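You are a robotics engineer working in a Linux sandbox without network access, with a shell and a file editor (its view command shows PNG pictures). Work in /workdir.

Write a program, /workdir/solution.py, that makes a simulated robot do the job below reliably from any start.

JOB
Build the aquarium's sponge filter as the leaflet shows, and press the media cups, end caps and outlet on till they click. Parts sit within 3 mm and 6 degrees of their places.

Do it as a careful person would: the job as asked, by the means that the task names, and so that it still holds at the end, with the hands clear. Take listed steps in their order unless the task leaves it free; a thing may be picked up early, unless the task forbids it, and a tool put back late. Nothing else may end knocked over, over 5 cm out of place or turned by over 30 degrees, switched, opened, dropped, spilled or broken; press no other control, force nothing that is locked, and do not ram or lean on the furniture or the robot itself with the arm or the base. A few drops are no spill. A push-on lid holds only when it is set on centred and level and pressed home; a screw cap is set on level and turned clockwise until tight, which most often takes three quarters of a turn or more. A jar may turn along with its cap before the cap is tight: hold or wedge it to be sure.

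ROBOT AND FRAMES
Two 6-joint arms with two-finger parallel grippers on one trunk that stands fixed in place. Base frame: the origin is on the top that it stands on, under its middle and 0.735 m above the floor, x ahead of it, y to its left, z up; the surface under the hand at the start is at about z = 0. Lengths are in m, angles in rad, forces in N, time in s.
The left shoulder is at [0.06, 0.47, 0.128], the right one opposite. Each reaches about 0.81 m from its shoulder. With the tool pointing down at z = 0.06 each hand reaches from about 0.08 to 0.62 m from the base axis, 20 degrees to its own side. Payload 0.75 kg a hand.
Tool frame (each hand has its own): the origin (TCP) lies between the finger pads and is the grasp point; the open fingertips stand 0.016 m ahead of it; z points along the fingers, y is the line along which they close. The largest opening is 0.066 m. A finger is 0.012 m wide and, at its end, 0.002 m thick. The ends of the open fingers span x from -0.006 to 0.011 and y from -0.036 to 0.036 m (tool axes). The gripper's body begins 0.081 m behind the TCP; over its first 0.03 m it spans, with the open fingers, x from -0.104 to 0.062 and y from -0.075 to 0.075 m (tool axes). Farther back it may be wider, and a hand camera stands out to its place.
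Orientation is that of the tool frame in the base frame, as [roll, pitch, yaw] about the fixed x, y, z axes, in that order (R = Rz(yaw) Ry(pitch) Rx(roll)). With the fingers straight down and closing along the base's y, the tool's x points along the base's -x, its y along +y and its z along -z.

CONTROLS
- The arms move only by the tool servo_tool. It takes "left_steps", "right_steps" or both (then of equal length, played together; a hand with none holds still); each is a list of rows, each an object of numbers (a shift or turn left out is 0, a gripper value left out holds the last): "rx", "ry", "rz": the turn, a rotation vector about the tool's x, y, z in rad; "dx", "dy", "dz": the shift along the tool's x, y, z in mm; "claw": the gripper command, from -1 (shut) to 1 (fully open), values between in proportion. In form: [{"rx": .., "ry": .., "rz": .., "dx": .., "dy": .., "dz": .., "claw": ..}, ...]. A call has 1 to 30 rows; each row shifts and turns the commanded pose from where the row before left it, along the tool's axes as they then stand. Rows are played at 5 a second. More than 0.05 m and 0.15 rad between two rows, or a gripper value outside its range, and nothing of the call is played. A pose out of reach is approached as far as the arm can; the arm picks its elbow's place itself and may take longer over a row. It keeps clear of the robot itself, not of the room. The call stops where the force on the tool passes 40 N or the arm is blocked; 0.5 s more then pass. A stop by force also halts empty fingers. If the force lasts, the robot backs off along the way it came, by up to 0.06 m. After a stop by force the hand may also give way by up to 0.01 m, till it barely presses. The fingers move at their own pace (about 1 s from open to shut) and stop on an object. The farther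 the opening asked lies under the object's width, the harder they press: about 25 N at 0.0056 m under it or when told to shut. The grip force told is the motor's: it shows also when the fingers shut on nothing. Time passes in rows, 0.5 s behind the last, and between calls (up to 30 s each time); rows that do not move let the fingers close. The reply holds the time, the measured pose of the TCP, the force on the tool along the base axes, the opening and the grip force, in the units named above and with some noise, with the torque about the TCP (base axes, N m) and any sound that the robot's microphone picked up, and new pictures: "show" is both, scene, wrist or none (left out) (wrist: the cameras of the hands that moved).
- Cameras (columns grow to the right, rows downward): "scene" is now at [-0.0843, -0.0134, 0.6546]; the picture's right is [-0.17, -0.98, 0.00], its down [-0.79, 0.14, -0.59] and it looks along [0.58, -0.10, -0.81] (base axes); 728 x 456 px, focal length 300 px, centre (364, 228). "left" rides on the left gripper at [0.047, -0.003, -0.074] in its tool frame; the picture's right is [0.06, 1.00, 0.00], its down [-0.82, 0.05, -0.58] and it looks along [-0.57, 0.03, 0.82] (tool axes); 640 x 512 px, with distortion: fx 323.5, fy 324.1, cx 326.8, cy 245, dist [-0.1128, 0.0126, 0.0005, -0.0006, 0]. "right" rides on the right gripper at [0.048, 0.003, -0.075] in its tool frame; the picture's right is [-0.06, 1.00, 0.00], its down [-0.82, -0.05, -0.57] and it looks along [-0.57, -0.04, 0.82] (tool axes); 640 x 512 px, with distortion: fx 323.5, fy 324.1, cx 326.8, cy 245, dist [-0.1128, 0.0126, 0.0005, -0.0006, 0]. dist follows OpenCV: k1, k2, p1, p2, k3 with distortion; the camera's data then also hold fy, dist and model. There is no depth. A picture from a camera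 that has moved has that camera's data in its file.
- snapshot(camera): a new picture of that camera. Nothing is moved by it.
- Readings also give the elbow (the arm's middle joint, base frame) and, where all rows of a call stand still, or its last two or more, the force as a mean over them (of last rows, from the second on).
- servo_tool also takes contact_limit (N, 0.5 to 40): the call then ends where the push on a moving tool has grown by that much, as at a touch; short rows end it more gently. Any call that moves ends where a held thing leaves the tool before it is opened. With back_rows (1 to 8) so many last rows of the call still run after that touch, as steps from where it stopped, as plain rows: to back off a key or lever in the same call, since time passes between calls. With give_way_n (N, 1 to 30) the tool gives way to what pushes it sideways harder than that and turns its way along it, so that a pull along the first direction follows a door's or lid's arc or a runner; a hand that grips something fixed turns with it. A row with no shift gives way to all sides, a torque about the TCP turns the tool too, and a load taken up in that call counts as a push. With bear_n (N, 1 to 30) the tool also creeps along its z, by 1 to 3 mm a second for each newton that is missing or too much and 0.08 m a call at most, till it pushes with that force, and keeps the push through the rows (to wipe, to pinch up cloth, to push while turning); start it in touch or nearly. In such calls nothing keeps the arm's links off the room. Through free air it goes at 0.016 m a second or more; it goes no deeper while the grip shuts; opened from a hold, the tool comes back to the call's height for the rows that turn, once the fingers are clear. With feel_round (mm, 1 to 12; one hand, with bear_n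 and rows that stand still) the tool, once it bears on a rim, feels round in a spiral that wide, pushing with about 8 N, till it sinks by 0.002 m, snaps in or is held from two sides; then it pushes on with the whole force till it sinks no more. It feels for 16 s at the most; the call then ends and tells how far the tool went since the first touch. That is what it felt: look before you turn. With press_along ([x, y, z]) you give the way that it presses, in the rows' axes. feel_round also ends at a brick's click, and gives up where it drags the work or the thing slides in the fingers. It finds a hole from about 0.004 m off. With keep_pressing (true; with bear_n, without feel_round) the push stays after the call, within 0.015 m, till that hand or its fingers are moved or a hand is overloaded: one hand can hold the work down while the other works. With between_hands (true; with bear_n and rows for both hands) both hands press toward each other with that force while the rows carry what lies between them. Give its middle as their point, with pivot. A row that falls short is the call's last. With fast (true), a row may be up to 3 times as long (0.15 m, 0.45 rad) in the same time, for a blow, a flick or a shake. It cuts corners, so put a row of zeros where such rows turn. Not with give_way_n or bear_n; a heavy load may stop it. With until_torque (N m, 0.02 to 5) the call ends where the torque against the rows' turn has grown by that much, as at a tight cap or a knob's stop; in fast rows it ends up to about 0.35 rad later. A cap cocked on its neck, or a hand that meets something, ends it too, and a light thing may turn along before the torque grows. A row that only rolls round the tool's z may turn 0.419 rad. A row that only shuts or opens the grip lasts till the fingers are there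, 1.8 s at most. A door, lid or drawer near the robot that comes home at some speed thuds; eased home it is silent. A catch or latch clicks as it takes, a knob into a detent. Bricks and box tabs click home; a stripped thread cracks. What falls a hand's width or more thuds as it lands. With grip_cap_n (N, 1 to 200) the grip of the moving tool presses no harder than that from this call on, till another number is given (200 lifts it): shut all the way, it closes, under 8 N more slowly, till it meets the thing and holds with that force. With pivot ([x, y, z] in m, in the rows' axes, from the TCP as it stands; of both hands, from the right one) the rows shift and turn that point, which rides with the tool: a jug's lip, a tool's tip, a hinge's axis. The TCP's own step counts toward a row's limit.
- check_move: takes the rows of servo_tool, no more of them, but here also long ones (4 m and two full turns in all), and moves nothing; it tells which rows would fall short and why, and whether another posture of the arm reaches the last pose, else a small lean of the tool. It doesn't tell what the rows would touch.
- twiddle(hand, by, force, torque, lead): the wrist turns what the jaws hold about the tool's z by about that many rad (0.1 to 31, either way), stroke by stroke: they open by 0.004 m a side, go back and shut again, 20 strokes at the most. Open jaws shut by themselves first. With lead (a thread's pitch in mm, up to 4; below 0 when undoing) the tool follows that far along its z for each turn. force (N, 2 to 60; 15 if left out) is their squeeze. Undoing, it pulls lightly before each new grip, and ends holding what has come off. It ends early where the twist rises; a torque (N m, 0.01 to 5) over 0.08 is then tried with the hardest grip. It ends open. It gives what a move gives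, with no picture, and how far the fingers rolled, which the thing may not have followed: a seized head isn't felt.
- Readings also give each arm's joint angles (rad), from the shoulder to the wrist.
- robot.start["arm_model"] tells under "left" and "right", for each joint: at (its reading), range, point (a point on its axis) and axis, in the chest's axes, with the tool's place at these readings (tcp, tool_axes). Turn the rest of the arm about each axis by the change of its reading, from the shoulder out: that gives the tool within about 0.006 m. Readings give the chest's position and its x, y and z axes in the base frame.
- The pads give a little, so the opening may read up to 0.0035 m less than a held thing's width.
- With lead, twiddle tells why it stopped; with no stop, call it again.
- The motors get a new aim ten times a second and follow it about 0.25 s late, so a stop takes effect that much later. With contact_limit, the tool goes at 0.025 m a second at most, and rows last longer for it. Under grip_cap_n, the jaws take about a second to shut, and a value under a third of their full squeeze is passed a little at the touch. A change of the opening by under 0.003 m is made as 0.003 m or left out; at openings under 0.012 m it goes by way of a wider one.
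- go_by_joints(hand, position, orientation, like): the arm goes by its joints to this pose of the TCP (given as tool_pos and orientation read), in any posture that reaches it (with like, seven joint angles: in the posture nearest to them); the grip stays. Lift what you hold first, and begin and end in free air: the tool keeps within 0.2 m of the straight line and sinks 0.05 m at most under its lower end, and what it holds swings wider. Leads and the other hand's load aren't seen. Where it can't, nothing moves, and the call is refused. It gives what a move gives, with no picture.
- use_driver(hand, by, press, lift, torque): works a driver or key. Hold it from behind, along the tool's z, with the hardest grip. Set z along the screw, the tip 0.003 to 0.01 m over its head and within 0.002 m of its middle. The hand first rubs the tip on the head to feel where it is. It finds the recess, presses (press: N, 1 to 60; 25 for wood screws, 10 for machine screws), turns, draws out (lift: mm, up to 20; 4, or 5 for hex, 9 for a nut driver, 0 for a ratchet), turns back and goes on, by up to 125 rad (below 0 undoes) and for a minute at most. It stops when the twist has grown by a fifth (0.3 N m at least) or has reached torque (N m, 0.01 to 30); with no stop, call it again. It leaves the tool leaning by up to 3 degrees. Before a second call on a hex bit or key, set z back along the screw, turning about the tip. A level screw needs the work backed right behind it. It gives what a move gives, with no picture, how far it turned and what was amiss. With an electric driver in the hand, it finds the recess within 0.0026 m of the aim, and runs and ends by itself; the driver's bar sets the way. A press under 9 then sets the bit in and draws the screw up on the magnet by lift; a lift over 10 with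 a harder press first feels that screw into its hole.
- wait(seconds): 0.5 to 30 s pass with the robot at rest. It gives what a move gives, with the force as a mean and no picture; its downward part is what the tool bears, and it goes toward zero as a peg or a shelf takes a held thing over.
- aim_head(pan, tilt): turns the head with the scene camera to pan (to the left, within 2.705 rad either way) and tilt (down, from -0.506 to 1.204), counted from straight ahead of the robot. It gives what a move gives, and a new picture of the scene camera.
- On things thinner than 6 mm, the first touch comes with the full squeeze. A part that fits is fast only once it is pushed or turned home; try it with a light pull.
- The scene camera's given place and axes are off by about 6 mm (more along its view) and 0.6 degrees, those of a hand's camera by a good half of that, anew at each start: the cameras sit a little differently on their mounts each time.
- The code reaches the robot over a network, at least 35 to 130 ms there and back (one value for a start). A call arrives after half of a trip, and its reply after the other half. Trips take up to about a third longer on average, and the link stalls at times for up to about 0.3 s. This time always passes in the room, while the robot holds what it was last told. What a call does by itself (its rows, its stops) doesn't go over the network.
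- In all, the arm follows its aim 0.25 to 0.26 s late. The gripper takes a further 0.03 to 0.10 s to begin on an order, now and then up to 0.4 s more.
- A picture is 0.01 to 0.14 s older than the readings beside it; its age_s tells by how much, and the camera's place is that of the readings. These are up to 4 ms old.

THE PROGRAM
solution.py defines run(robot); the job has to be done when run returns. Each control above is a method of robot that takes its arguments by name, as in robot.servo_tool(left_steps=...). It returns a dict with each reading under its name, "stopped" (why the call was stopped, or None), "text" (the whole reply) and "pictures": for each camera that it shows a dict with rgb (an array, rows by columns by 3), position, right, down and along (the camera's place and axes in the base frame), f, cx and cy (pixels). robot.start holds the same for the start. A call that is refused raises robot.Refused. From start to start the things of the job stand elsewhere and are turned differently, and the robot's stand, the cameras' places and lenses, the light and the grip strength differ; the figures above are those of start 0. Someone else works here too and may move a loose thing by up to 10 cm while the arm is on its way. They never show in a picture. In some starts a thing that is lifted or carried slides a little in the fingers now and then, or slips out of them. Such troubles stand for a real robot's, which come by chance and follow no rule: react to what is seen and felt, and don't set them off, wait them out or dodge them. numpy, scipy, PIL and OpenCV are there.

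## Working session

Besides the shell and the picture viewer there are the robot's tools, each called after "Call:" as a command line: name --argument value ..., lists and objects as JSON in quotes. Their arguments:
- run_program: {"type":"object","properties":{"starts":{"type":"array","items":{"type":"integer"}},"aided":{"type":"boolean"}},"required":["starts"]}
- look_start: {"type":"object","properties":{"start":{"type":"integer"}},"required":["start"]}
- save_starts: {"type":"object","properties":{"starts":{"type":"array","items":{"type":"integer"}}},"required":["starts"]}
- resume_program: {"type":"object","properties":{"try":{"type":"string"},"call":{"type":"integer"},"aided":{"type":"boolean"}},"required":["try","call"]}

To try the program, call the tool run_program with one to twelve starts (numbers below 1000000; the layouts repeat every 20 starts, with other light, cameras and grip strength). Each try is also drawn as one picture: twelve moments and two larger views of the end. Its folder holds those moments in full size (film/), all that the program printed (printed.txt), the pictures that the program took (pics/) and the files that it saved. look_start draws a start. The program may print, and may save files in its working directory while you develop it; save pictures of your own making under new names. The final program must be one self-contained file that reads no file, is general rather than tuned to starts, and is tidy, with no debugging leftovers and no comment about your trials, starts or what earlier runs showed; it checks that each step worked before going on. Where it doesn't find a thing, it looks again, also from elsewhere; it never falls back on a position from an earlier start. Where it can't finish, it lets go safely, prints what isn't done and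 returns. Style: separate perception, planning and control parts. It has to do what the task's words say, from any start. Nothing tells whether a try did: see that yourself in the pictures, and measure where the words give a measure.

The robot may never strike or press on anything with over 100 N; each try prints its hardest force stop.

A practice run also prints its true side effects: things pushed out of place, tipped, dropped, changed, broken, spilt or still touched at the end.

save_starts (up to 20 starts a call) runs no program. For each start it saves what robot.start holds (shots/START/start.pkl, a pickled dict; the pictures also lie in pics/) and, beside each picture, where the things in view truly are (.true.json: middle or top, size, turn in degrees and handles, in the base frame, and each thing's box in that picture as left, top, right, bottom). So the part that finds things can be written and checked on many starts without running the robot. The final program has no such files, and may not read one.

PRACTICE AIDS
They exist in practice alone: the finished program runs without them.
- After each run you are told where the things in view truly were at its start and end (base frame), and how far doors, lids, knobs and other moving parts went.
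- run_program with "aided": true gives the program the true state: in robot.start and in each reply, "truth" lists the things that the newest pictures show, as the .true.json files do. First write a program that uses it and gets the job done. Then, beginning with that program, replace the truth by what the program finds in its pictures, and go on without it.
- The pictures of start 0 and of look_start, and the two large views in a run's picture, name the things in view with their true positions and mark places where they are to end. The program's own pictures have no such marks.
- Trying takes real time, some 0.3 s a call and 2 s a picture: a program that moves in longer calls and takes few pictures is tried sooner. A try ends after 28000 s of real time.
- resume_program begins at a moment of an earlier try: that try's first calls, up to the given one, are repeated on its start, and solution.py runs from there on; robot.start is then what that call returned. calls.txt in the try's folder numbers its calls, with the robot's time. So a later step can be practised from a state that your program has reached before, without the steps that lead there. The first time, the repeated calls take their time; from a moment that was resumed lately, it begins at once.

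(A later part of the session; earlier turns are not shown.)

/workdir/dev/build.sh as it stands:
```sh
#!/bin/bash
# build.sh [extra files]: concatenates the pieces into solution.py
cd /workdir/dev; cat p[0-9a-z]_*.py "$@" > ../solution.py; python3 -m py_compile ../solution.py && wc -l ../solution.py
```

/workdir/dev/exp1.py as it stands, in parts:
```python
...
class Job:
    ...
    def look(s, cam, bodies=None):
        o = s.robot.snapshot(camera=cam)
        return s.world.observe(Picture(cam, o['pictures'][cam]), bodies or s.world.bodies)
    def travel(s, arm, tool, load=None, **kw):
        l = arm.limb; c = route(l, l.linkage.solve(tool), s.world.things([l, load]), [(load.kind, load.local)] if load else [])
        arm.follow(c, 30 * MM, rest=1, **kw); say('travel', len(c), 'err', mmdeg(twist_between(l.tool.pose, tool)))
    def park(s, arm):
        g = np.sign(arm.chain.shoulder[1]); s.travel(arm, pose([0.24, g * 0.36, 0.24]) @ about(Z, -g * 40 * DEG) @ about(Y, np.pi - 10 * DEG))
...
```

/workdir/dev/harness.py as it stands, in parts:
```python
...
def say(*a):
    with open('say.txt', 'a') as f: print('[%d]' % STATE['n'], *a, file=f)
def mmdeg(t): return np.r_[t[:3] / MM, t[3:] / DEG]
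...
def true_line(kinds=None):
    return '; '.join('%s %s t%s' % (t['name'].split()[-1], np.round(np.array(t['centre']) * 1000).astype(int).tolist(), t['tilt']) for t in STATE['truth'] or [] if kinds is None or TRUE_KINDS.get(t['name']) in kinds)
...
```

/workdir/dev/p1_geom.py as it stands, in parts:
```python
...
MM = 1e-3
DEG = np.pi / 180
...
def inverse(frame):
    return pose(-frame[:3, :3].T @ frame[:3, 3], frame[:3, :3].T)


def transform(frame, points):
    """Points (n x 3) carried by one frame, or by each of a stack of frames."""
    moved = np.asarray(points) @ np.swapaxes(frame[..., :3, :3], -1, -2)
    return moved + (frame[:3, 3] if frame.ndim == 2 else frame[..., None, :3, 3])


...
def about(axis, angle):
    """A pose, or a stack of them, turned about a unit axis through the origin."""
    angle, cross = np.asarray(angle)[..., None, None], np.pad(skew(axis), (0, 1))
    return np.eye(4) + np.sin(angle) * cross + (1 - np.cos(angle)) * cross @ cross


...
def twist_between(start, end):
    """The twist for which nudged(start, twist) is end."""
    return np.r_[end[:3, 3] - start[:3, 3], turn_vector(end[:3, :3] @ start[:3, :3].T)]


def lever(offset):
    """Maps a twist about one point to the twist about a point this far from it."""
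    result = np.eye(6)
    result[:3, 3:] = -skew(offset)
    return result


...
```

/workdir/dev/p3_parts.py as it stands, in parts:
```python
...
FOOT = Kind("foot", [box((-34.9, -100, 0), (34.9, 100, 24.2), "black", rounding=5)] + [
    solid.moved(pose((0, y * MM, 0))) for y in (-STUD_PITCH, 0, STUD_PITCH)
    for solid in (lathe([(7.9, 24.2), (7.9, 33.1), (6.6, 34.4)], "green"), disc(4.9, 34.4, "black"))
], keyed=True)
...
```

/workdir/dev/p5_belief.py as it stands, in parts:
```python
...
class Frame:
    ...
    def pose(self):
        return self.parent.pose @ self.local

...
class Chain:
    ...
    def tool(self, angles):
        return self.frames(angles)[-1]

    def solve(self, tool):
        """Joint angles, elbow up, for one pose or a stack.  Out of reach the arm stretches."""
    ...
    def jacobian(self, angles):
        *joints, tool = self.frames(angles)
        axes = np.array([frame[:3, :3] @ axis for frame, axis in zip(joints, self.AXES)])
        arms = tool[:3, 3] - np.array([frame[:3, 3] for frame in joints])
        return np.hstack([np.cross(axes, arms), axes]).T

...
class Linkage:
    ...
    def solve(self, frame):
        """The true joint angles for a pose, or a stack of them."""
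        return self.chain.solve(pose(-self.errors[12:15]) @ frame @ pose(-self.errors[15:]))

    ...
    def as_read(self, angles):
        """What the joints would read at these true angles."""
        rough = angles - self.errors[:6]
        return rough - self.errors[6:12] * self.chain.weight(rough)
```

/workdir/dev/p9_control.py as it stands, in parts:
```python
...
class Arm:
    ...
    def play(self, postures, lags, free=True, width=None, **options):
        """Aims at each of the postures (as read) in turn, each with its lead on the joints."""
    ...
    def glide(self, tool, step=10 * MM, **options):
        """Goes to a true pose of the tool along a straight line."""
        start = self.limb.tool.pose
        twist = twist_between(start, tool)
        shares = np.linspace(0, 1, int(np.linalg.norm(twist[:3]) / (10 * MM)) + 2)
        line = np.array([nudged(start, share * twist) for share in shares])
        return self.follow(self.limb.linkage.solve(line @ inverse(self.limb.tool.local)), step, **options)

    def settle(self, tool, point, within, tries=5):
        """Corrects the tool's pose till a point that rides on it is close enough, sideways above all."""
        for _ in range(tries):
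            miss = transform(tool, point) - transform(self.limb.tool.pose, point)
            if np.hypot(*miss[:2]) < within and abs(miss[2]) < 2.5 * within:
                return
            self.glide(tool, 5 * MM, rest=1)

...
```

```bash
cd /workdir; cut -c1-260 runs/008_start0/say.txt | head -70
```

```text
[0] cal 0.8832830021789552 2.8085461908886504
[0]   see left foot:0.97/331/2.4 spon:0.96/109/5.7 tube:0.66/121/1.8 stra:0.96/41/1.1 cup:0.89/118/1.6 cup:1.00/14/1.2 bloc:0.98/22/3.1 bloc:0.91/79/3.4 stra:0.81/34/1.0 cap:1.00/20/0.5
[0] cal 0.9877058765242144 1.9056165619094743
[0]   see right boar:0.99/129/1.6 foot:0.97/300/5.6 spon:0.98/106/5.0 cup:0.66/105/1.2 bloc:0.90/75/1.8 cap:1.00/42/1.1 bloc:0.93/66/0.9 stra:0.90/52/2.0 stra:0.79/31/1.2
[1] travel 2 err [-0.33 -0.1  -0.37  0.06  0.19 -0.  ]
[2]   see left boar:0.98/261/1.4 !foot:0.00/12/0.0 tube:0.64/82/1.6 spon:0.98/87/1.7 cup:0.87/77/0.9 bloc:0.91/52/2.2 cap:1.00/26/0.7
[3] travel 2 err [ 0.72 -0.61 -0.62  0.07  0.14  0.  ]
[4]   see right boar:1.00/264/1.4 foot:0.91/37/2.2 tube:0.95/79/1.2 spon:1.00/90/1.6 cup:0.89/62/1.2 cup:0.87/44/1.8 bloc:0.82/55/1.9 stra:0.91/43/1.0 cap:0.99/36/1.1
[5]   see scene !boar:0.00/50/0.0 foot:0.83/53/1.2 spon:1.00/39/0.7 tube:0.78/35/0.9 spon:0.99/34/1.0 cup:0.93/42/0.9 cup:0.90/41/0.8 stra:1.00/24/0.6 bloc:0.97/28/0.4 bloc:0.83/25/0.4 stra:0.93/21/0.4 cap:1.00/13/0.1 cap:1.00/13/0.2
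[5] plan media cup right 0.20213875870796302 pitch 20.000000000000004 z 0.045346485959719914 [63.97 49.28 52.38 -7.65 59.37 21.73]
[6] travel 2 err [-1.38  0.51  2.63  0.35 -0.18 -0.06]
[7]   see right boar:0.98/158/1.0 foot:0.96/146/1.3 cup:0.75/318/1.6 tube:0.94/128/1.5 stra:0.77/58/0.5 bloc:0.95/81/1.7 cup:0.83/73/1.4 bloc:0.85/30/2.7
[8] at grasp [ 1.36  0.87  3.71  0.58 -0.42  0.22]
[9]   see right !boar:0.32/72/0.4 foot:0.85/141/2.2 cup:0.71/353/0.6 stra:0.67/77/1.1 tube:0.95/106/1.3 cup:0.77/67/1.3 bloc:0.87/23/2.3
[12] settled [-0.16 -0.13 -0.47  0.03  0.1   0.09]
[13] grip 0.0483 25.0
[15]   see right boar:0.93/121/1.2 foot:1.00/29/0.4 tube:0.95/133/0.8 bloc:0.95/102/3.0 cup:0.67/336/0.7 cup:0.82/74/0.9
[15] in hand [ 0.1  -0.04 -0.68  0.36  0.02  0.64] pad [ 0.51  0.54 36.07] tilt 0.35095551857594187 cup [486, 121, 32] t0; cup [301, -163, 72] t0
[16] travel 2 err [ 2.   -0.41 -0.65  0.17 -0.25 -0.19]
[17]   see right boar:0.99/100/0.3 foot:0.83/128/2.1 cup:0.56/289/0.7 tube:1.00/14/1.2 stra:0.77/149/1.0 cup:0.90/81/1.0 cap:1.00/25/0.3
[22] hover [ 1.19 -1.   24.4  -0.33  0.24]
[27] hover [-0.41  0.18 14.18  0.26 -0.11]
[28]   see right boar:1.00/91/0.1 foot:0.83/191/3.0 cup:0.55/286/0.7 stra:0.69/143/0.9 cup:0.83/115/1.1 cap:1.00/24/0.4
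[28] seen [-0.01  0.18 13.66  0.06 -0.06] sd [0.18 0.16 0.27 0.12 0.12 0.51] cup [486, 121, 32] t0; cup [340, 50, 69] t0; foot [340, -15, 26] t0
[28] hover [-0.01  0.18 13.66  0.06 -0.06]
[29] down 11 [-0.02  1.02 12.47 -0.14 -0.09] F [1.2, 3.3, 3.0] lag [-0.08  0.38  0.55  0.01 -0.3  -0.19] w 0.0483
[30] down 8 [-0.36  0.31  9.18 -0.06 -0.09] F [1.4, 4.0, 3.0] lag [-0.15  0.54  0.51  0.1  -0.27  0.04] w 0.0483
[31] down 5 [-0.54 -0.98  3.75 -0.18  0.23] F [1.4, 2.4, 3.7] lag [-0.18  0.72  0.1   0.22 -0.09 -0.17] w 0.0483
[32] down 2 [-0.45 -0.13  2.1   0.11  0.05] F [-7.0, -14.8, 1.9] lag [-0.14  0.68 -0.33  0.1  -0.3  -0.01] w 0.0483
[33] down 0 [ 0.46  0.81  1.88 -0.23 -0.17] F [3.4, 7.5, 8.5] lag [-0.02  0.65  0.55 -0.09 -0.3   0.25] w 0.0483
[34] down -3 [ 0.9   1.6   1.77 -0.38 -0.43] F [1.7, 5.7, 14.2] lag [-0.07  0.72  0.55  0.19 -0.3   0.2 ] w 0.0483
[35] down -6 [ 1.64  2.51  1.66 -0.73 -0.99] F [-0.6, 0.4, 14.1] lag [-0.08  0.72  0.41  0.22  0.22 -0.16] w 0.0483
[36]    << servo_tool None ['heard: snap']
[36] down -9 [ 1.7   2.94  0.66 -0.8  -0.92] F [-9.2, -16.5, 16.1] lag [-0.1   0.72  0.47  0.22  0.06 -0.02] w 0.0483
[37] down -12 [ 2.94  4.94  0.27 -1.03 -1.45] F [-5.2, -9.5, 21.8] lag [-0.07  0.72  0.55  0.22  0.23  0.01] w 0.0483
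[38]   see right boar:1.00/87/0.4 !foot:0.47/211/4.7 stra:0.60/127/0.6 cup:0.78/116/0.4 bloc:1.00/19/2.4 cup:0.56/287/1.6 cap:1.00/24/1.3
[38] pressed [2.02 3.29 0.24 0.44 0.55] cup [486, 121, 32] t0; cup [342, 53, 56] t0; foot [342, -11, 26] t0
[41]   see right boar:1.00/106/0.2 foot:0.80/273/4.7 tube:0.85/83/1.5 stra:0.75/100/1.1 cup:0.79/152/1.5 bloc:0.70/91/2.4 !cup:0.25/191/2.6 cap:1.00/32/1.0
[41] released [ -3.22  -3.11 -25.72   2.07   2.78] cup [486, 121, 32] t0; cup [342, 53, 56] t0; foot [341, -11, 26] t0
[41] plan media cup left 0.5593302163924606 pitch 29.999999999999712 z 0.04509422863406007 [-63.29  45.84  60.92   1.9   43.32  -3.73]
[42] travel 2 err [ 3.26 -0.1  -2.61 -0.17  0.42 -0.1 ]
[43] travel 2 err [ 1.07  0.87  1.69 -0.24 -0.09 -0.01]
[44]   see left boar:0.80/144/1.2 tube:0.88/114/0.7 !cup:0.04/251/1.4
[46] at grasp [-0.25 -1.42  1.39 -0.28 -0.27 -0.11]
[47]   see left tube:0.92/80/0.6 !cup:0.02/335/0.8
[51] settled [-0.32 -0.68  0.95  0.12 -0.06 -0.07]
[52] grip 0.0 19.8
[54]   see left tube:0.82/215/0.9 !cup:0.11/280/2.3
[54] in hand [ 0.05  0.1  -0.23 -0.02 -0.    0.02] pad [ 0.13  1.66 34.48] tilt 0.3775906681049126 cup [451, 149, 32] t0; cup [342, 53, 56] t0
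[55] travel 4 err [-0.42  1.06 -8.24  0.77  0.63  0.28]
[56]   see left boar:0.95/179/1.2 foot:0.95/121/1.5 !cup:0.06/223/1.8 spon:1.00/16/0.9 cap:1.00/33/0.5
[59] hover [ 0.41  0.22 21.85  0.12 -0.05]
[64] hover [ 1.24 -0.68 16.16 -0.07  0.1 ]
[65]   see left boar:0.90/148/0.8 foot:0.89/114/0.9 !cup:0.08/199/1.6 cap:1.00/21/0.3
[65] seen [ 0.77 -0.69 16.24 -0.04  0.16] sd [1.8  1.82 1.21 2.24 2.24 2.25] cup [451, 149, 32] t0; cup [342, 53, 56] t0; foot [341, -11, 26] t0
[70] hover [ 0.39  0.97 13.41  0.17 -0.23]
[71] down 11 [-0.17  1.27 10.82  0.14 -0.26] F [-1.5, 2.4, 3.0] lag [-0.15  0.34  0.53  0.13 -0.3  -0.07] w 0.0
[72] down 8 [ 0.36  1.14  6.14  0.07 -0.3 ] F [-1.1, -0.1, 3.2] lag [-0.12  0.46  0.47  0.04 -0.3  -0.19] w 0.0
[73] down 5 [ 1.06 -0.13  5.76  0.05  0.2 ] F [1.7, -3.2, 3.6] lag [-0.16  0.19  0.55 -0.17 -0.21  0.25] w 0.0
[74] down 2 [ 0.52 -0.8   0.78 -0.05  0.13] F [1.1, -1.5, 4.4] lag [-0.17  0.42  0.53  0.21  0.05 -0.25] w 0.0
[75] down 0 [ 0.64  0.87 -2.21 -0.06 -0.03] F [0.6, -1.5, 0.3] lag [-0.17  0.02  0.24  0.04  0.07 -0.05] w 0.0
[76] down -3 [ 1.49 -1.35 -5.24 -0.08  0.3 ] F [-0.1, -1.0, 3.4] lag [-0.15  0.39 -0.09 -0.21  0.22  0.25] w 0.0
[77] down -6 [ 0.09  1.31 -9.98 -0.07 -0.24] F [5.0, -10.5, 0.6] lag [-0.2  -0.52  0.15  0.22  0.3  -0.25] w 0.0
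[78] down -9 [  0.77  -0.41 -10.37   0.15   0.24] F [-6.5, 12.4, 0.7] lag [-0.2   0.41 -0.47  0.22  0.02 -0.21] w 0.0
[79] down -12 [  3.17   0.66 -13.98  -0.48  -0.13] F [0.7, 0.2, 4.9] lag [-0.2   0.34  0.55 -0.22 -0.07  0.25] w 0.0
[80]   see left boar:0.90/110/1.1 foot:0.86/267/2.7 !cup:0.12/101/4.7
[80] pressed [  2.54   0.34 -13.88  -0.42   0.04] cup [451, 149, 32] t0; cup [342, 53, 56] t0; foot [341, -11, 26] t0
[83]   see left boar:0.98/192/0.4 !foot:0.04/101/0.5 spon:0.86/50/0.6 stra:0.97/86/0.7 bloc:0.89/70/2.9 !cup:0.09/227/4.9
[83] released [ 11.07   5.77 -15.03  -0.51  -0.19] cup [451, 149, 32] t0; cup [337, 45, 56] t0; foot [332, -19, 26] t0
[83] plan lift tube right 0.8987148244096093 pitch 40.00000000000001 z 0.08856564777325583 [ 53.53  27.85  86.52  27.19  30.4  -40.23]
```

View /workdir/runs/008_start0/film.png

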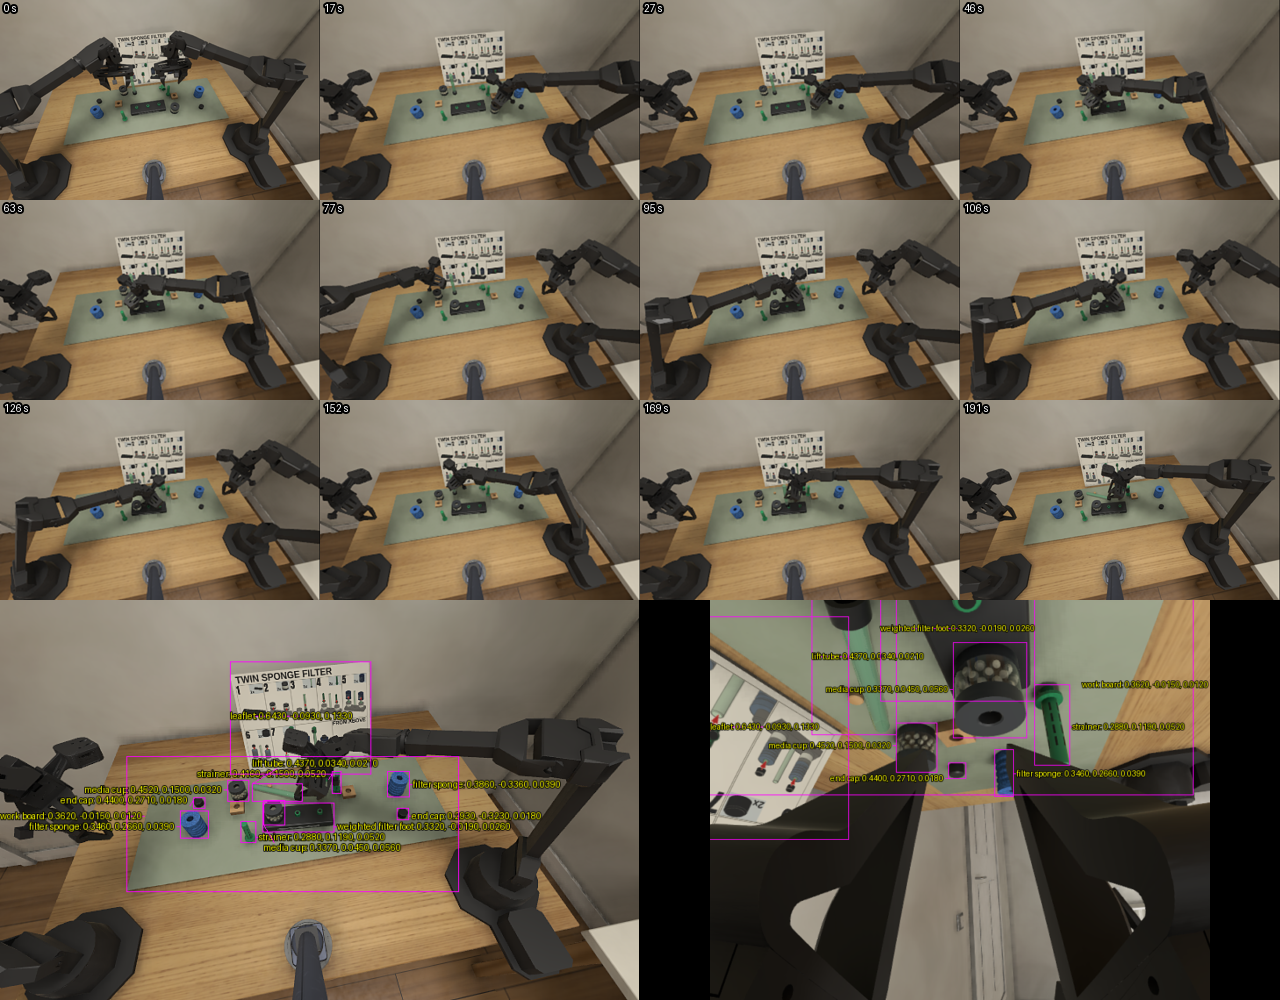

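```bash
cd /workdir; cat > dev/ov.py <<'E'
#!/usr/bin/env python3
# ov.py run cols scale names...   montage of overlay pictures
import sys,cv2,glob,numpy as np
run=sorted(glob.glob('/workdir/runs/'+sys.argv[1]+'*'))[-1]; cols=int(sys.argv[2]); sc=float(sys.argv[3]); ims=[]
for n in sys.argv[4:]:
    for f in sorted(glob.glob(f'{run}/ov_{n.zfill(3) if n.isdigit() else n}*.jpg')): ims.append(cv2.resize(cv2.imread(f),None,fx=sc,fy=sc,interpolation=cv2.INTER_AREA))
H=max(i.shape[0] for i in ims);W=max(i.shape[1] for i in ims)
ims=[cv2.copyMakeBorder(i,0,H-i.shape[0],0,W-i.shape[1],0) for i in ims]
while len(ims)%cols: ims.append(np.zeros_like(ims[0]))
cv2.imwrite('/tmp/a.png',np.vstack([np.hstack(ims[i:i+cols]) for i in range(0,len(ims),cols)]))
E
chmod +x dev/ov.py; dev/ov.py 008_start0 2 0.8 7 17 28 41; cut -c1-220 runs/008_start0/say.txt | sed -n 71,84p
```

```text
[84] travel 2 err [ 1.71  1.55 -1.94  0.12  0.16  0.79]
[85] travel 2 err [ 0.56  0.57 -6.34 -0.45  0.3   0.3 ]
[86]   see right boar:1.00/142/0.7 tube:0.76/213/0.9 bloc:0.84/82/2.1 cap:1.00/39/1.5 spon:0.96/29/1.1
[88] at grasp [ 2.55 -1.18  2.93  0.29 -0.35  0.16]
[89]   see right tube:0.79/365/1.1 bloc:0.70/129/2.9 cap:0.76/34/2.2
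[94] settled [ 0.5  -0.05  0.4  -0.16 -0.28 -0.06]
[95] grip 0.0165 24.8
[97]   see right boar:0.99/143/0.4 bloc:0.81/95/0.6 tube:0.81/352/1.8 cap:1.00/42/0.9
[97] in hand [-0.04  0.27 -1.18 -0.94 -0.32 -1.27] pad [ 0.46  0.31 78.65] tilt 0.23701932544593204 tube [469, 55, 127] t0
[98] travel 4 err [ 1.72  1.32 -4.02 -0.2   0.33 -0.19]
[99]   see right boar:0.95/191/1.0 tube:0.77/320/1.4 !foot:0.78/38/7.9 stra:0.95/98/0.7 spon:1.00/27/0.3 !cup:0.34/82/3.7
[103] hover [ 0.46  0.39 22.38 -0.11 -0.05]
[108] hover [ 0.84 -1.4  13.5  -0.08  0.19]
[109]   see right boar:0.98/179/0.6 tube:0.73/311/1.7 !foot:0.82/72/8.3 stra:0.90/98/0.8 spon:0.96/16/0.3 !cup:0.21/107/2.4
```

View /tmp/a.png

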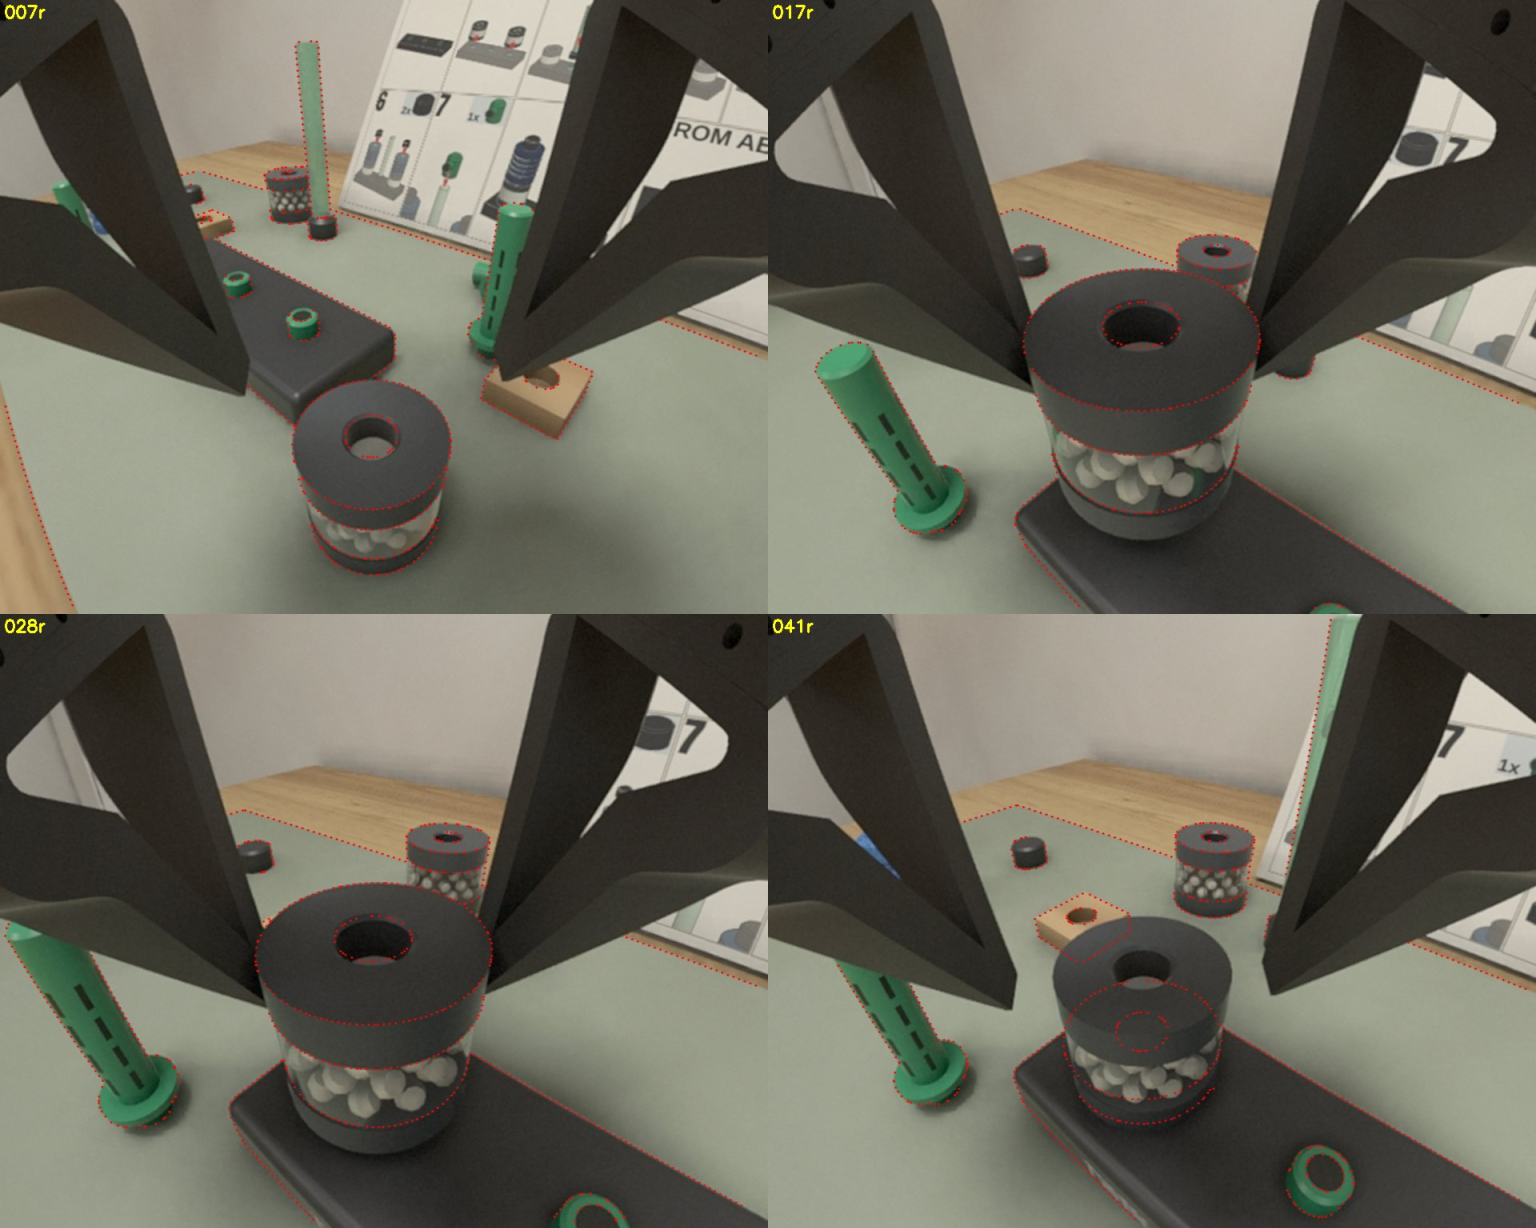

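```bash
cd /workdir; cat > dev/exp2.py <<'E'
def main(robot):
    j = Job(robot); w = j.world; DATA = []
    for side, y, heading, pitch in (('left', 0.032, -50, 25), ('right', -0.032, 80, 45)):
        arm = j.arms[side]; l = arm.limb
        tip = np.array([2.6, 0, 16.6]) * MM
        at = lambda h: pose(transform(j.foot.pose, [0, y, 0.0242 + h])) @ about(Z, heading * DEG) @ about(Y, np.pi - pitch * DEG) @ pose(-tip)
        j.travel(arm, at(0.04), width=0.004); j.look(side); arm.glide(at(0.008)); arm.settle(at(0.005), tip, 1 * MM)
        q0 = l.linkage.as_read(l.linkage.solve(at(0.002) @ inverse(l.tool.local))); K = np.array([43, 265, 227, 10, 37, 10.])
        J = lever(l.tool.pose[:3, :3] @ tip) @ l.chain.jacobian(l.linkage.angles)
        for F in (0, 3, 6, 10, 15, 20, 25, 30, 20, 10, 0):
            lag = J.T @ np.array([0, 0, -F, 0, 0, 0]) / K + arm.FRICTION * np.sign(np.linalg.solve(J, [0, 0, -1, 0, 0, 0])) * [0, 1, 1, 0, 1, 0]
            o = arm.play(np.array([q0] * 4), np.array([(lag + arm.lag) / 2, lag, lag, lag]), free=False)
            tau = l.chain.jacobian(l.linkage.read).T @ np.r_[o[side + '_ft_force'], o[side + '_wrist_torque']]
            say(F, 'tip', (transform(l.tool.pose, tip) - transform(at(0), tip)) / MM, 'F', o[side + '_ft_force'], o.get(side + '_mean force'), 'lag', arm.lag / DEG, 'tau', tau, 'want', J.T @ np.array([0, 0, F, 0, 0, 0]))
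            if F in (6, 30): before = l.tool.pose; j.look(side); say('   deflect', mmdeg(twist_between(before, l.tool.pose)), true_line([FOOT]))
        arm.glide(at(0.04)); j.look(side); j.park(arm)
E
dev/build.sh harness.py exp1.py exp2.py
```

```text
1223 ../solution.py
```

Call:
run_program --starts '[1]' --aided true

```text
start 1: the program ran to its end; ended at 72 s after 43 calls; force stops 2, the hardest at 46 N; side effects: none; picture: runs/009_start1/film.png
truly, at the start (base frame, m): strainer middle [0.494, -0.144, 0.052], turned -117.0 degrees; filter sponge middle [0.422, 0.326, 0.039], turned -179.0 degrees; strainer middle [0.412, -0.146, 0.052], turned -29.0 degrees; filter sponge middle [0.341, -0.263, 0.039], turned -89.0 degrees; lift tube middle [0.469, 0.055, 0.089], turned -90.0 degrees; media cup middle [0.345, 0.153, 0.032], turned 41.0 degrees; end cap middle [0.372, 0.27, 0.018], turned -11.0 degrees; media cup middle [0.286, -0.163, 0.032], turned 108.0 degrees; end cap middle [0.437, -0.353, 0.018], turned 145.0 degrees; outlet middle [0.415, -0.1, 0.021], turned -3.0 degrees; weighted filter foot middle [0.34, -0.015, 0.026], turned -90.0 degrees; work board middle [0.362, -0.015, 0.012], turned -90.0 degrees; leaflet middle [0.658, 0.015, 0.133], turned -92.0 degrees
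truly, at the end (base frame, m): strainer middle [0.494, -0.144, 0.052], turned -117.0 degrees; filter sponge middle [0.422, 0.326, 0.039], turned -179.0 degrees; strainer middle [0.412, -0.146, 0.052], turned -29.0 degrees; filter sponge middle [0.341, -0.263, 0.039], turned -89.0 degrees; lift tube middle [0.469, 0.055, 0.089], turned -90.0 degrees; media cup middle [0.345, 0.153, 0.032], turned 41.0 degrees; end cap middle [0.372, 0.27, 0.018], turned -11.0 degrees; media cup middle [0.286, -0.163, 0.032], turned 108.0 degrees; end cap middle [0.437, -0.353, 0.018], turned 145.0 degrees; outlet middle [0.415, -0.099, 0.021], turned -3.0 degrees; weighted filter foot middle [0.338, -0.012, 0.026], turned -90.0 degrees; work board middle [0.362, -0.015, 0.012], turned -90.0 degrees
```

```bash
cd /workdir; cut -c1-250 runs/009_start1/say.txt
```

```text
[0] cal 0.8755348072624192 1.6043269750340254
[0]   see left boar:0.94/98/1.3 foot:0.90/163/4.8 spon:0.97/53/1.4 cup:0.73/150/1.1 tube:0.56/121/1.8 stra:0.94/66/1.0 bloc:0.98/69/3.4 bloc:0.94/59/3.9 cup:0.76/108/1.2 cap:1.00/37/0.6
[0] cal 0.949117806569973 1.717611732563813
[0]   see right boar:1.00/171/1.0 foot:0.84/213/1.9 spon:0.98/94/2.0 cup:0.51/92/1.8 bloc:0.88/69/1.7 bloc:0.87/52/1.3 stra:0.85/48/1.3 stra:0.99/48/1.3 cup:0.77/44/0.3
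[1] travel 2 err [ 0.08 -0.78 -0.56 -0.14  0.28 -0.01]
[2]   see left boar:0.99/261/1.0 foot:0.95/20/1.5 tube:0.62/87/0.9 spon:0.98/84/1.0 cup:0.84/108/1.2 stra:0.94/38/0.8 bloc:0.84/44/1.6 cap:0.99/30/0.7
[3] travel 2 err [-0.47 -0.26  0.2  -0.06  0.17 -0.16]
[4]   see right boar:0.99/258/1.0 foot:0.90/36/0.9 tube:0.84/77/0.7 spon:0.96/85/1.1 cup:0.94/32/1.3 bloc:0.83/45/1.1 stra:0.77/45/1.4 stra:0.91/45/1.3 !cap:0.00/12/0.0
[5]   see scene boar:0.95/339/2.1 foot:0.92/94/5.1 spon:0.99/40/2.0 spon:0.99/35/2.4 cup:0.91/55/2.2 cup:0.90/51/1.5 tube:0.72/36/0.4 bloc:0.96/29/0.7 stra:0.96/24/0.4 bloc:0.90/22/0.2 stra:0.98/23/0.5 cap:1.00/13/0.7 cap:1.00/15/0.4
[6] travel 2 err [0.74 0.17 0.73 0.04 0.05 0.03]
[7]   see left boar:0.96/50/0.3 foot:0.82/384/1.3 tube:0.76/103/1.1 !cup:0.48/71/0.7 stra:0.85/70/1.0
[9] 0 tip [ 0.43 -0.89  2.78] F [-0.2, -0.2, 10.0] [0.24, -1.53, 8.97] lag [-0.06  0.64  0.85  0.3  -0.47 -0.26] tau [-0.08 -4.99 -3.18  0.05 -0.5  -0.07] want [0. 0. 0. 0. 0. 0.]
[10] 3 tip [ 0.74 -1.25  2.82] F [2.0, -4.3, 11.3] [1.68, -3.65, 11.25] lag [-0.1   1.05  0.92  0.12  0.37 -0.31] tau [-0.2  -6.12 -5.22  0.25 -1.52 -0.01] want [ 0.   -1.6  -1.06  0.04 -0.26 -0.  ]
[11] 6 tip [ 0.67 -1.19  2.74] F [2.6, -4.9, 12.0] [3.05, -4.72, 12.09] lag [-0.17  1.37  1.26  0.18  0.65 -0.52] tau [-0.11 -6.75 -5.92  0.18 -1.93 -0.07] want [ 0.   -3.21 -2.13  0.08 -0.51 -0.  ]
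[12]   see left boar:1.00/17/0.8 foot:0.73/309/2.3 tube:0.86/56/3.0 stra:0.94/79/1.7
[12]    deflect [-0.58  0.78 -0.23 -0.09 -0.1   0.02] foot [340, -16, 26] t0
[13] 10 tip [ 0.3  -0.25  2.5 ] F [0.8, 0.0, 15.4] [0.88, -0.69, 15.76] lag [-0.25  1.89  1.55  0.2   1.19 -0.71] tau [ 0.31 -8.51 -5.79  0.43 -1.61  0.04] want [ 0.   -5.35 -3.54  0.14 -0.85 -0.  ]
[14] 15 tip [-0.06  0.81  2.37] F [2.0, -1.2, 19.5] [2.01, -1.85, 20.02] lag [-0.27  2.45  2.12 -0.17  1.32 -0.68] tau [  0.52 -10.85  -7.78   0.53  -2.26   0.01] want [ 0.   -8.02 -5.32  0.21 -1.28 -0.  ]
[15] 20 tip [-0.24  1.14  2.41] F [4.0, -7.8, 25.7] [5.19, -6.39, 25.69] lag [-0.37  3.07  2.55 -0.16  1.9  -0.99] tau [ -0.37 -14.69 -12.15   0.49  -4.06  -0.01] want [  0.   -10.7   -7.09   0.28  -1.71  -0.  ]
[16] 25 tip [-1.56  2.47  2.3 ] F [4.1, -5.0, 31.2] [4.16, -5.02, 31.17] lag [-0.39  3.64  3.22 -0.18  1.69 -1.04] tau [  0.44 -17.4  -13.26   0.72  -4.    -0.01] want [  0.   -13.37  -8.86   0.35  -2.14  -0.  ]
[17]    << servo_tool stopped in row 4 (left hand): the force on the tool passed its limit at 43 N (the readings are from after the stop); the commanded pose is now the measured one ['stops so far: 1, the hardest at 43 N', 'stopped in row 4 (left han
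[17] 30 tip [-1.66  2.59  2.35] F [-1.0, 1.9, 0.1] [7.7, -10.4, 37.83] lag [-0.49  4.21  3.71 -0.14  2.25 -1.18] tau [ 0.07 -0.14  0.4  -0.04  0.13 -0.04] want [  0.   -16.05 -10.63   0.42  -2.56  -0.  ]
[18]   see left boar:0.84/21/0.3 !foot:0.54/307/9.5 tube:1.00/37/1.1 stra:0.91/83/1.3
[18]    deflect [-0.14  0.06  0.01 -0.07 -0.11  0.08] foot [338, -13, 26] t0
[19]    << servo_tool None ['stops so far: 1, the hardest at 43 N']
[19] 20 tip [ 2.98 -2.99  7.66] F [0.9, -1.1, -5.8] [0.24, -0.47, -5.73] lag [-0.49  3.09  3.31 -0.04  2.09 -1.44] tau [0.09 3.1  1.7  0.02 0.34 0.06] want [  0.   -10.7   -7.09   0.28  -1.71  -0.  ]
[20]    << servo_tool None ['stops so far: 1, the hardest at 43 N']
[20] 10 tip [  9.   -11.57  27.11] F [1.2, 0.0, -6.8] [0.24, -0.37, -5.76] lag [-0.46  3.17  3.34  0.14  1.79 -1.26] tau [ 0.62  3.55  2.2  -0.09  0.45 -0.1 ] want [ 0.   -5.35 -3.54  0.14 -0.85 -0.  ]
[21]    << servo_tool None ['stops so far: 1, the hardest at 43 N']
[21] 0 tip [ 15.15 -18.84  45.84] F [0.4, -1.1, -5.9] [0.71, -1.86, -5.14] lag [-0.51  3.37  2.71  0.08  2.44 -1.39] tau [-0.08  3.47  2.17 -0.1   0.66  0.01] want [0. 0. 0. 0. 0. 0.]
[22]    << servo_tool None ['stops so far: 1, the hardest at 43 N']
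[23]   see left boar:1.00/152/1.0 tube:0.64/189/1.1 !foot:0.99/200/7.5 cup:0.77/169/1.4 spon:0.90/81/0.4 stra:0.76/48/0.8 stra:0.83/22/0.6 bloc:0.86/56/2.5 cap:1.00/13/1.1
[24]    << servo_tool None ['stops so far: 1, the hardest at 43 N']
[24] travel 2 err [ 0.58  0.   -4.39  2.04  1.15 -0.03]
[25]    << servo_tool None ['stops so far: 1, the hardest at 43 N']
[25] travel 2 err [-0.71 -1.88  2.11  0.03 -0.29 -0.16]
[26]   see right boar:0.98/139/0.7 foot:0.93/304/3.7 !tube:0.75/67/6.2 spon:0.97/15/0.3
[27]    << servo_tool None ['stops so far: 1, the hardest at 43 N']
[28]    << servo_tool None ['stops so far: 1, the hardest at 43 N']
[28] 0 tip [1.09 1.75 5.09] F [-4.2, -4.6, 10.4] [-3.9, -4.6, 10.21] lag [-0.1   0.9   0.81  0.04 -0.15 -0.28] tau [ 0.53 -4.63 -1.37  0.38  0.93  0.09] want [0. 0. 0. 0. 0. 0.]
[29]    << servo_tool None ['stops so far: 1, the hardest at 43 N']
[29] 3 tip [1.02 1.84 5.02] F [-2.4, -2.5, 12.4] [-2.14, -1.92, 12.47] lag [-0.19  1.22  1.24 -0.03 -0.14 -0.98] tau [ 0.36 -5.86 -3.02  0.71  0.72  0.12] want [ 0.   -1.51 -1.05  0.18  0.03  0.  ]
[30]    << servo_tool None ['stops so far: 1, the hardest at 43 N']
[30] 6 tip [1.08 1.94 5.01] F [-1.5, -0.1, 14.6] [-1.12, -0.09, 15.74] lag [-0.18  1.54  1.42 -1.59 -0.15  0.3 ] tau [ 0.64 -7.22 -4.68  0.97  0.63  0.08] want [ 0.   -3.02 -2.11  0.36  0.06  0.  ]
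[31]   see right boar:0.94/102/1.4 foot:0.78/296/1.4 !tube:0.84/43/6.9 spon:0.86/28/1.5
[31]    deflect [-0.48 -1.51 -0.6  -0.09  0.09  0.03] foot [338, -12, 26] t0
[32]    << servo_tool None ['stops so far: 1, the hardest at 43 N']
[32] 10 tip [0.47 1.47 4.96] F [-2.8, -0.9, 21.1] [-2.77, -0.95, 20.75] lag [-0.31  2.01  2.02 -1.31 -0.11 -0.62] tau [  0.63 -10.4   -6.47   1.33   0.44   0.15] want [ 0.   -5.04 -3.51  0.6   0.09  0.  ]
[33]    << servo_tool None ['stops so far: 1, the hardest at 43 N']
[33] 15 tip [0.39 1.56 4.9 ] F [1.0, 3.1, 26.0] [0.57, 2.41, 26.31] lag [-0.43  2.56  2.71 -1.49 -0.17 -1.03] tau [  0.47 -13.22  -9.98   2.01   0.3    0.2 ] want [ 0.   -7.55 -5.27  0.9   0.14  0.  ]
[34]    << servo_tool None ['stops so far: 1, the hardest at 43 N']
[34] 20 tip [0.41 1.39 4.66] F [-2.0, 2.4, 31.5] [0.18, 2.96, 31.75] lag [-0.72  3.2   3.25 -1.51  0.27 -1.66] tau [  1.15 -15.94 -11.21   2.25   0.2    0.24] want [  0.   -10.07  -7.02   1.2    0.19   0.  ]
[35]    << servo_tool stopped in row 4 (right hand): the force on the tool passed its limit at 46 N (the readings are from after the stop); the commanded pose is now the measured one ['stops so far: 2, the hardest at 46 N', 'stopped in row 4 (right h
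[35] 25 tip [0.52 1.63 5.04] F [1.7, 1.2, 1.3] [3.81, 8.17, 39.5] lag [-0.62  3.73  3.64 -4.07  0.02 -0.11] tau [-0.24 -0.73 -1.07  0.23 -0.04  0.05] want [  0.   -12.59  -8.78   1.51   0.23   0.  ]
[36]    << servo_tool None ['stops so far: 2, the hardest at 46 N']
[36] 30 tip [-0.49  1.92  5.16] F [2.2, 2.1, 4.6] [2.17, 2.97, 5.16] lag [-0.8   4.36  4.03 -5.46  0.08  0.41] tau [-0.27 -2.47 -2.57  0.57 -0.12  0.13] want [  0.   -15.11 -10.53   1.81   0.28   0.  ]
[37]   see right foot:0.79/303/1.2 boar:0.96/97/1.0 !tube:0.76/53/7.0 cup:0.54/24/1.0
[37]    deflect [-0.08 -0.95 -0.46 -0.1   0.04  0.06] foot [338, -12, 26] t0
[38]    << servo_tool None ['stops so far: 2, the hardest at 46 N']
[38] 20 tip [1.02 3.7  7.66] F [-1.1, -0.2, -3.6] [-0.63, -0.23, -2.74] lag [-0.68  3.3   3.17 -4.    0.35 -0.12] tau [ 0.29  1.77  1.45 -0.33 -0.07 -0.09] want [  0.   -10.07  -7.02   1.2    0.19   0.  ]
[39]    << servo_tool None ['stops so far: 2, the hardest at 46 N']
[39] 10 tip [ 5.25 11.19 20.39] F [2.6, 1.3, -5.1] [1.92, 1.17, -5.5] lag [-0.53  2.65  3.05 -4.5   0.15  0.64] tau [-0.5   2.49  1.   -0.29 -0.25 -0.08] want [ 0.   -5.04 -3.51  0.6   0.09  0.  ]
[40]    << servo_tool None ['stops so far: 2, the hardest at 46 N']
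[40] 0 tip [10.31 19.62 40.  ] F [2.0, 2.1, -5.6] [1.38, 1.73, -4.93] lag [-0.46  2.58  3.29 -3.85 -0.07 -0.09] tau [-0.11  2.79  1.19 -0.29 -0.23 -0.07] want [0. 0. 0. 0. 0. 0.]
[41]    << servo_tool None ['stops so far: 2, the hardest at 46 N']
[42]   see right boar:0.98/214/2.3 foot:0.98/137/3.5 !tube:0.84/141/8.2 cup:0.70/105/5.1 spon:0.92/25/1.6 bloc:0.82/64/2.2
[43]    << servo_tool None ['stops so far: 2, the hardest at 46 N']
[43] travel 2 err [ 1.98  2.75 -5.47 -1.55  1.6   0.37]
```

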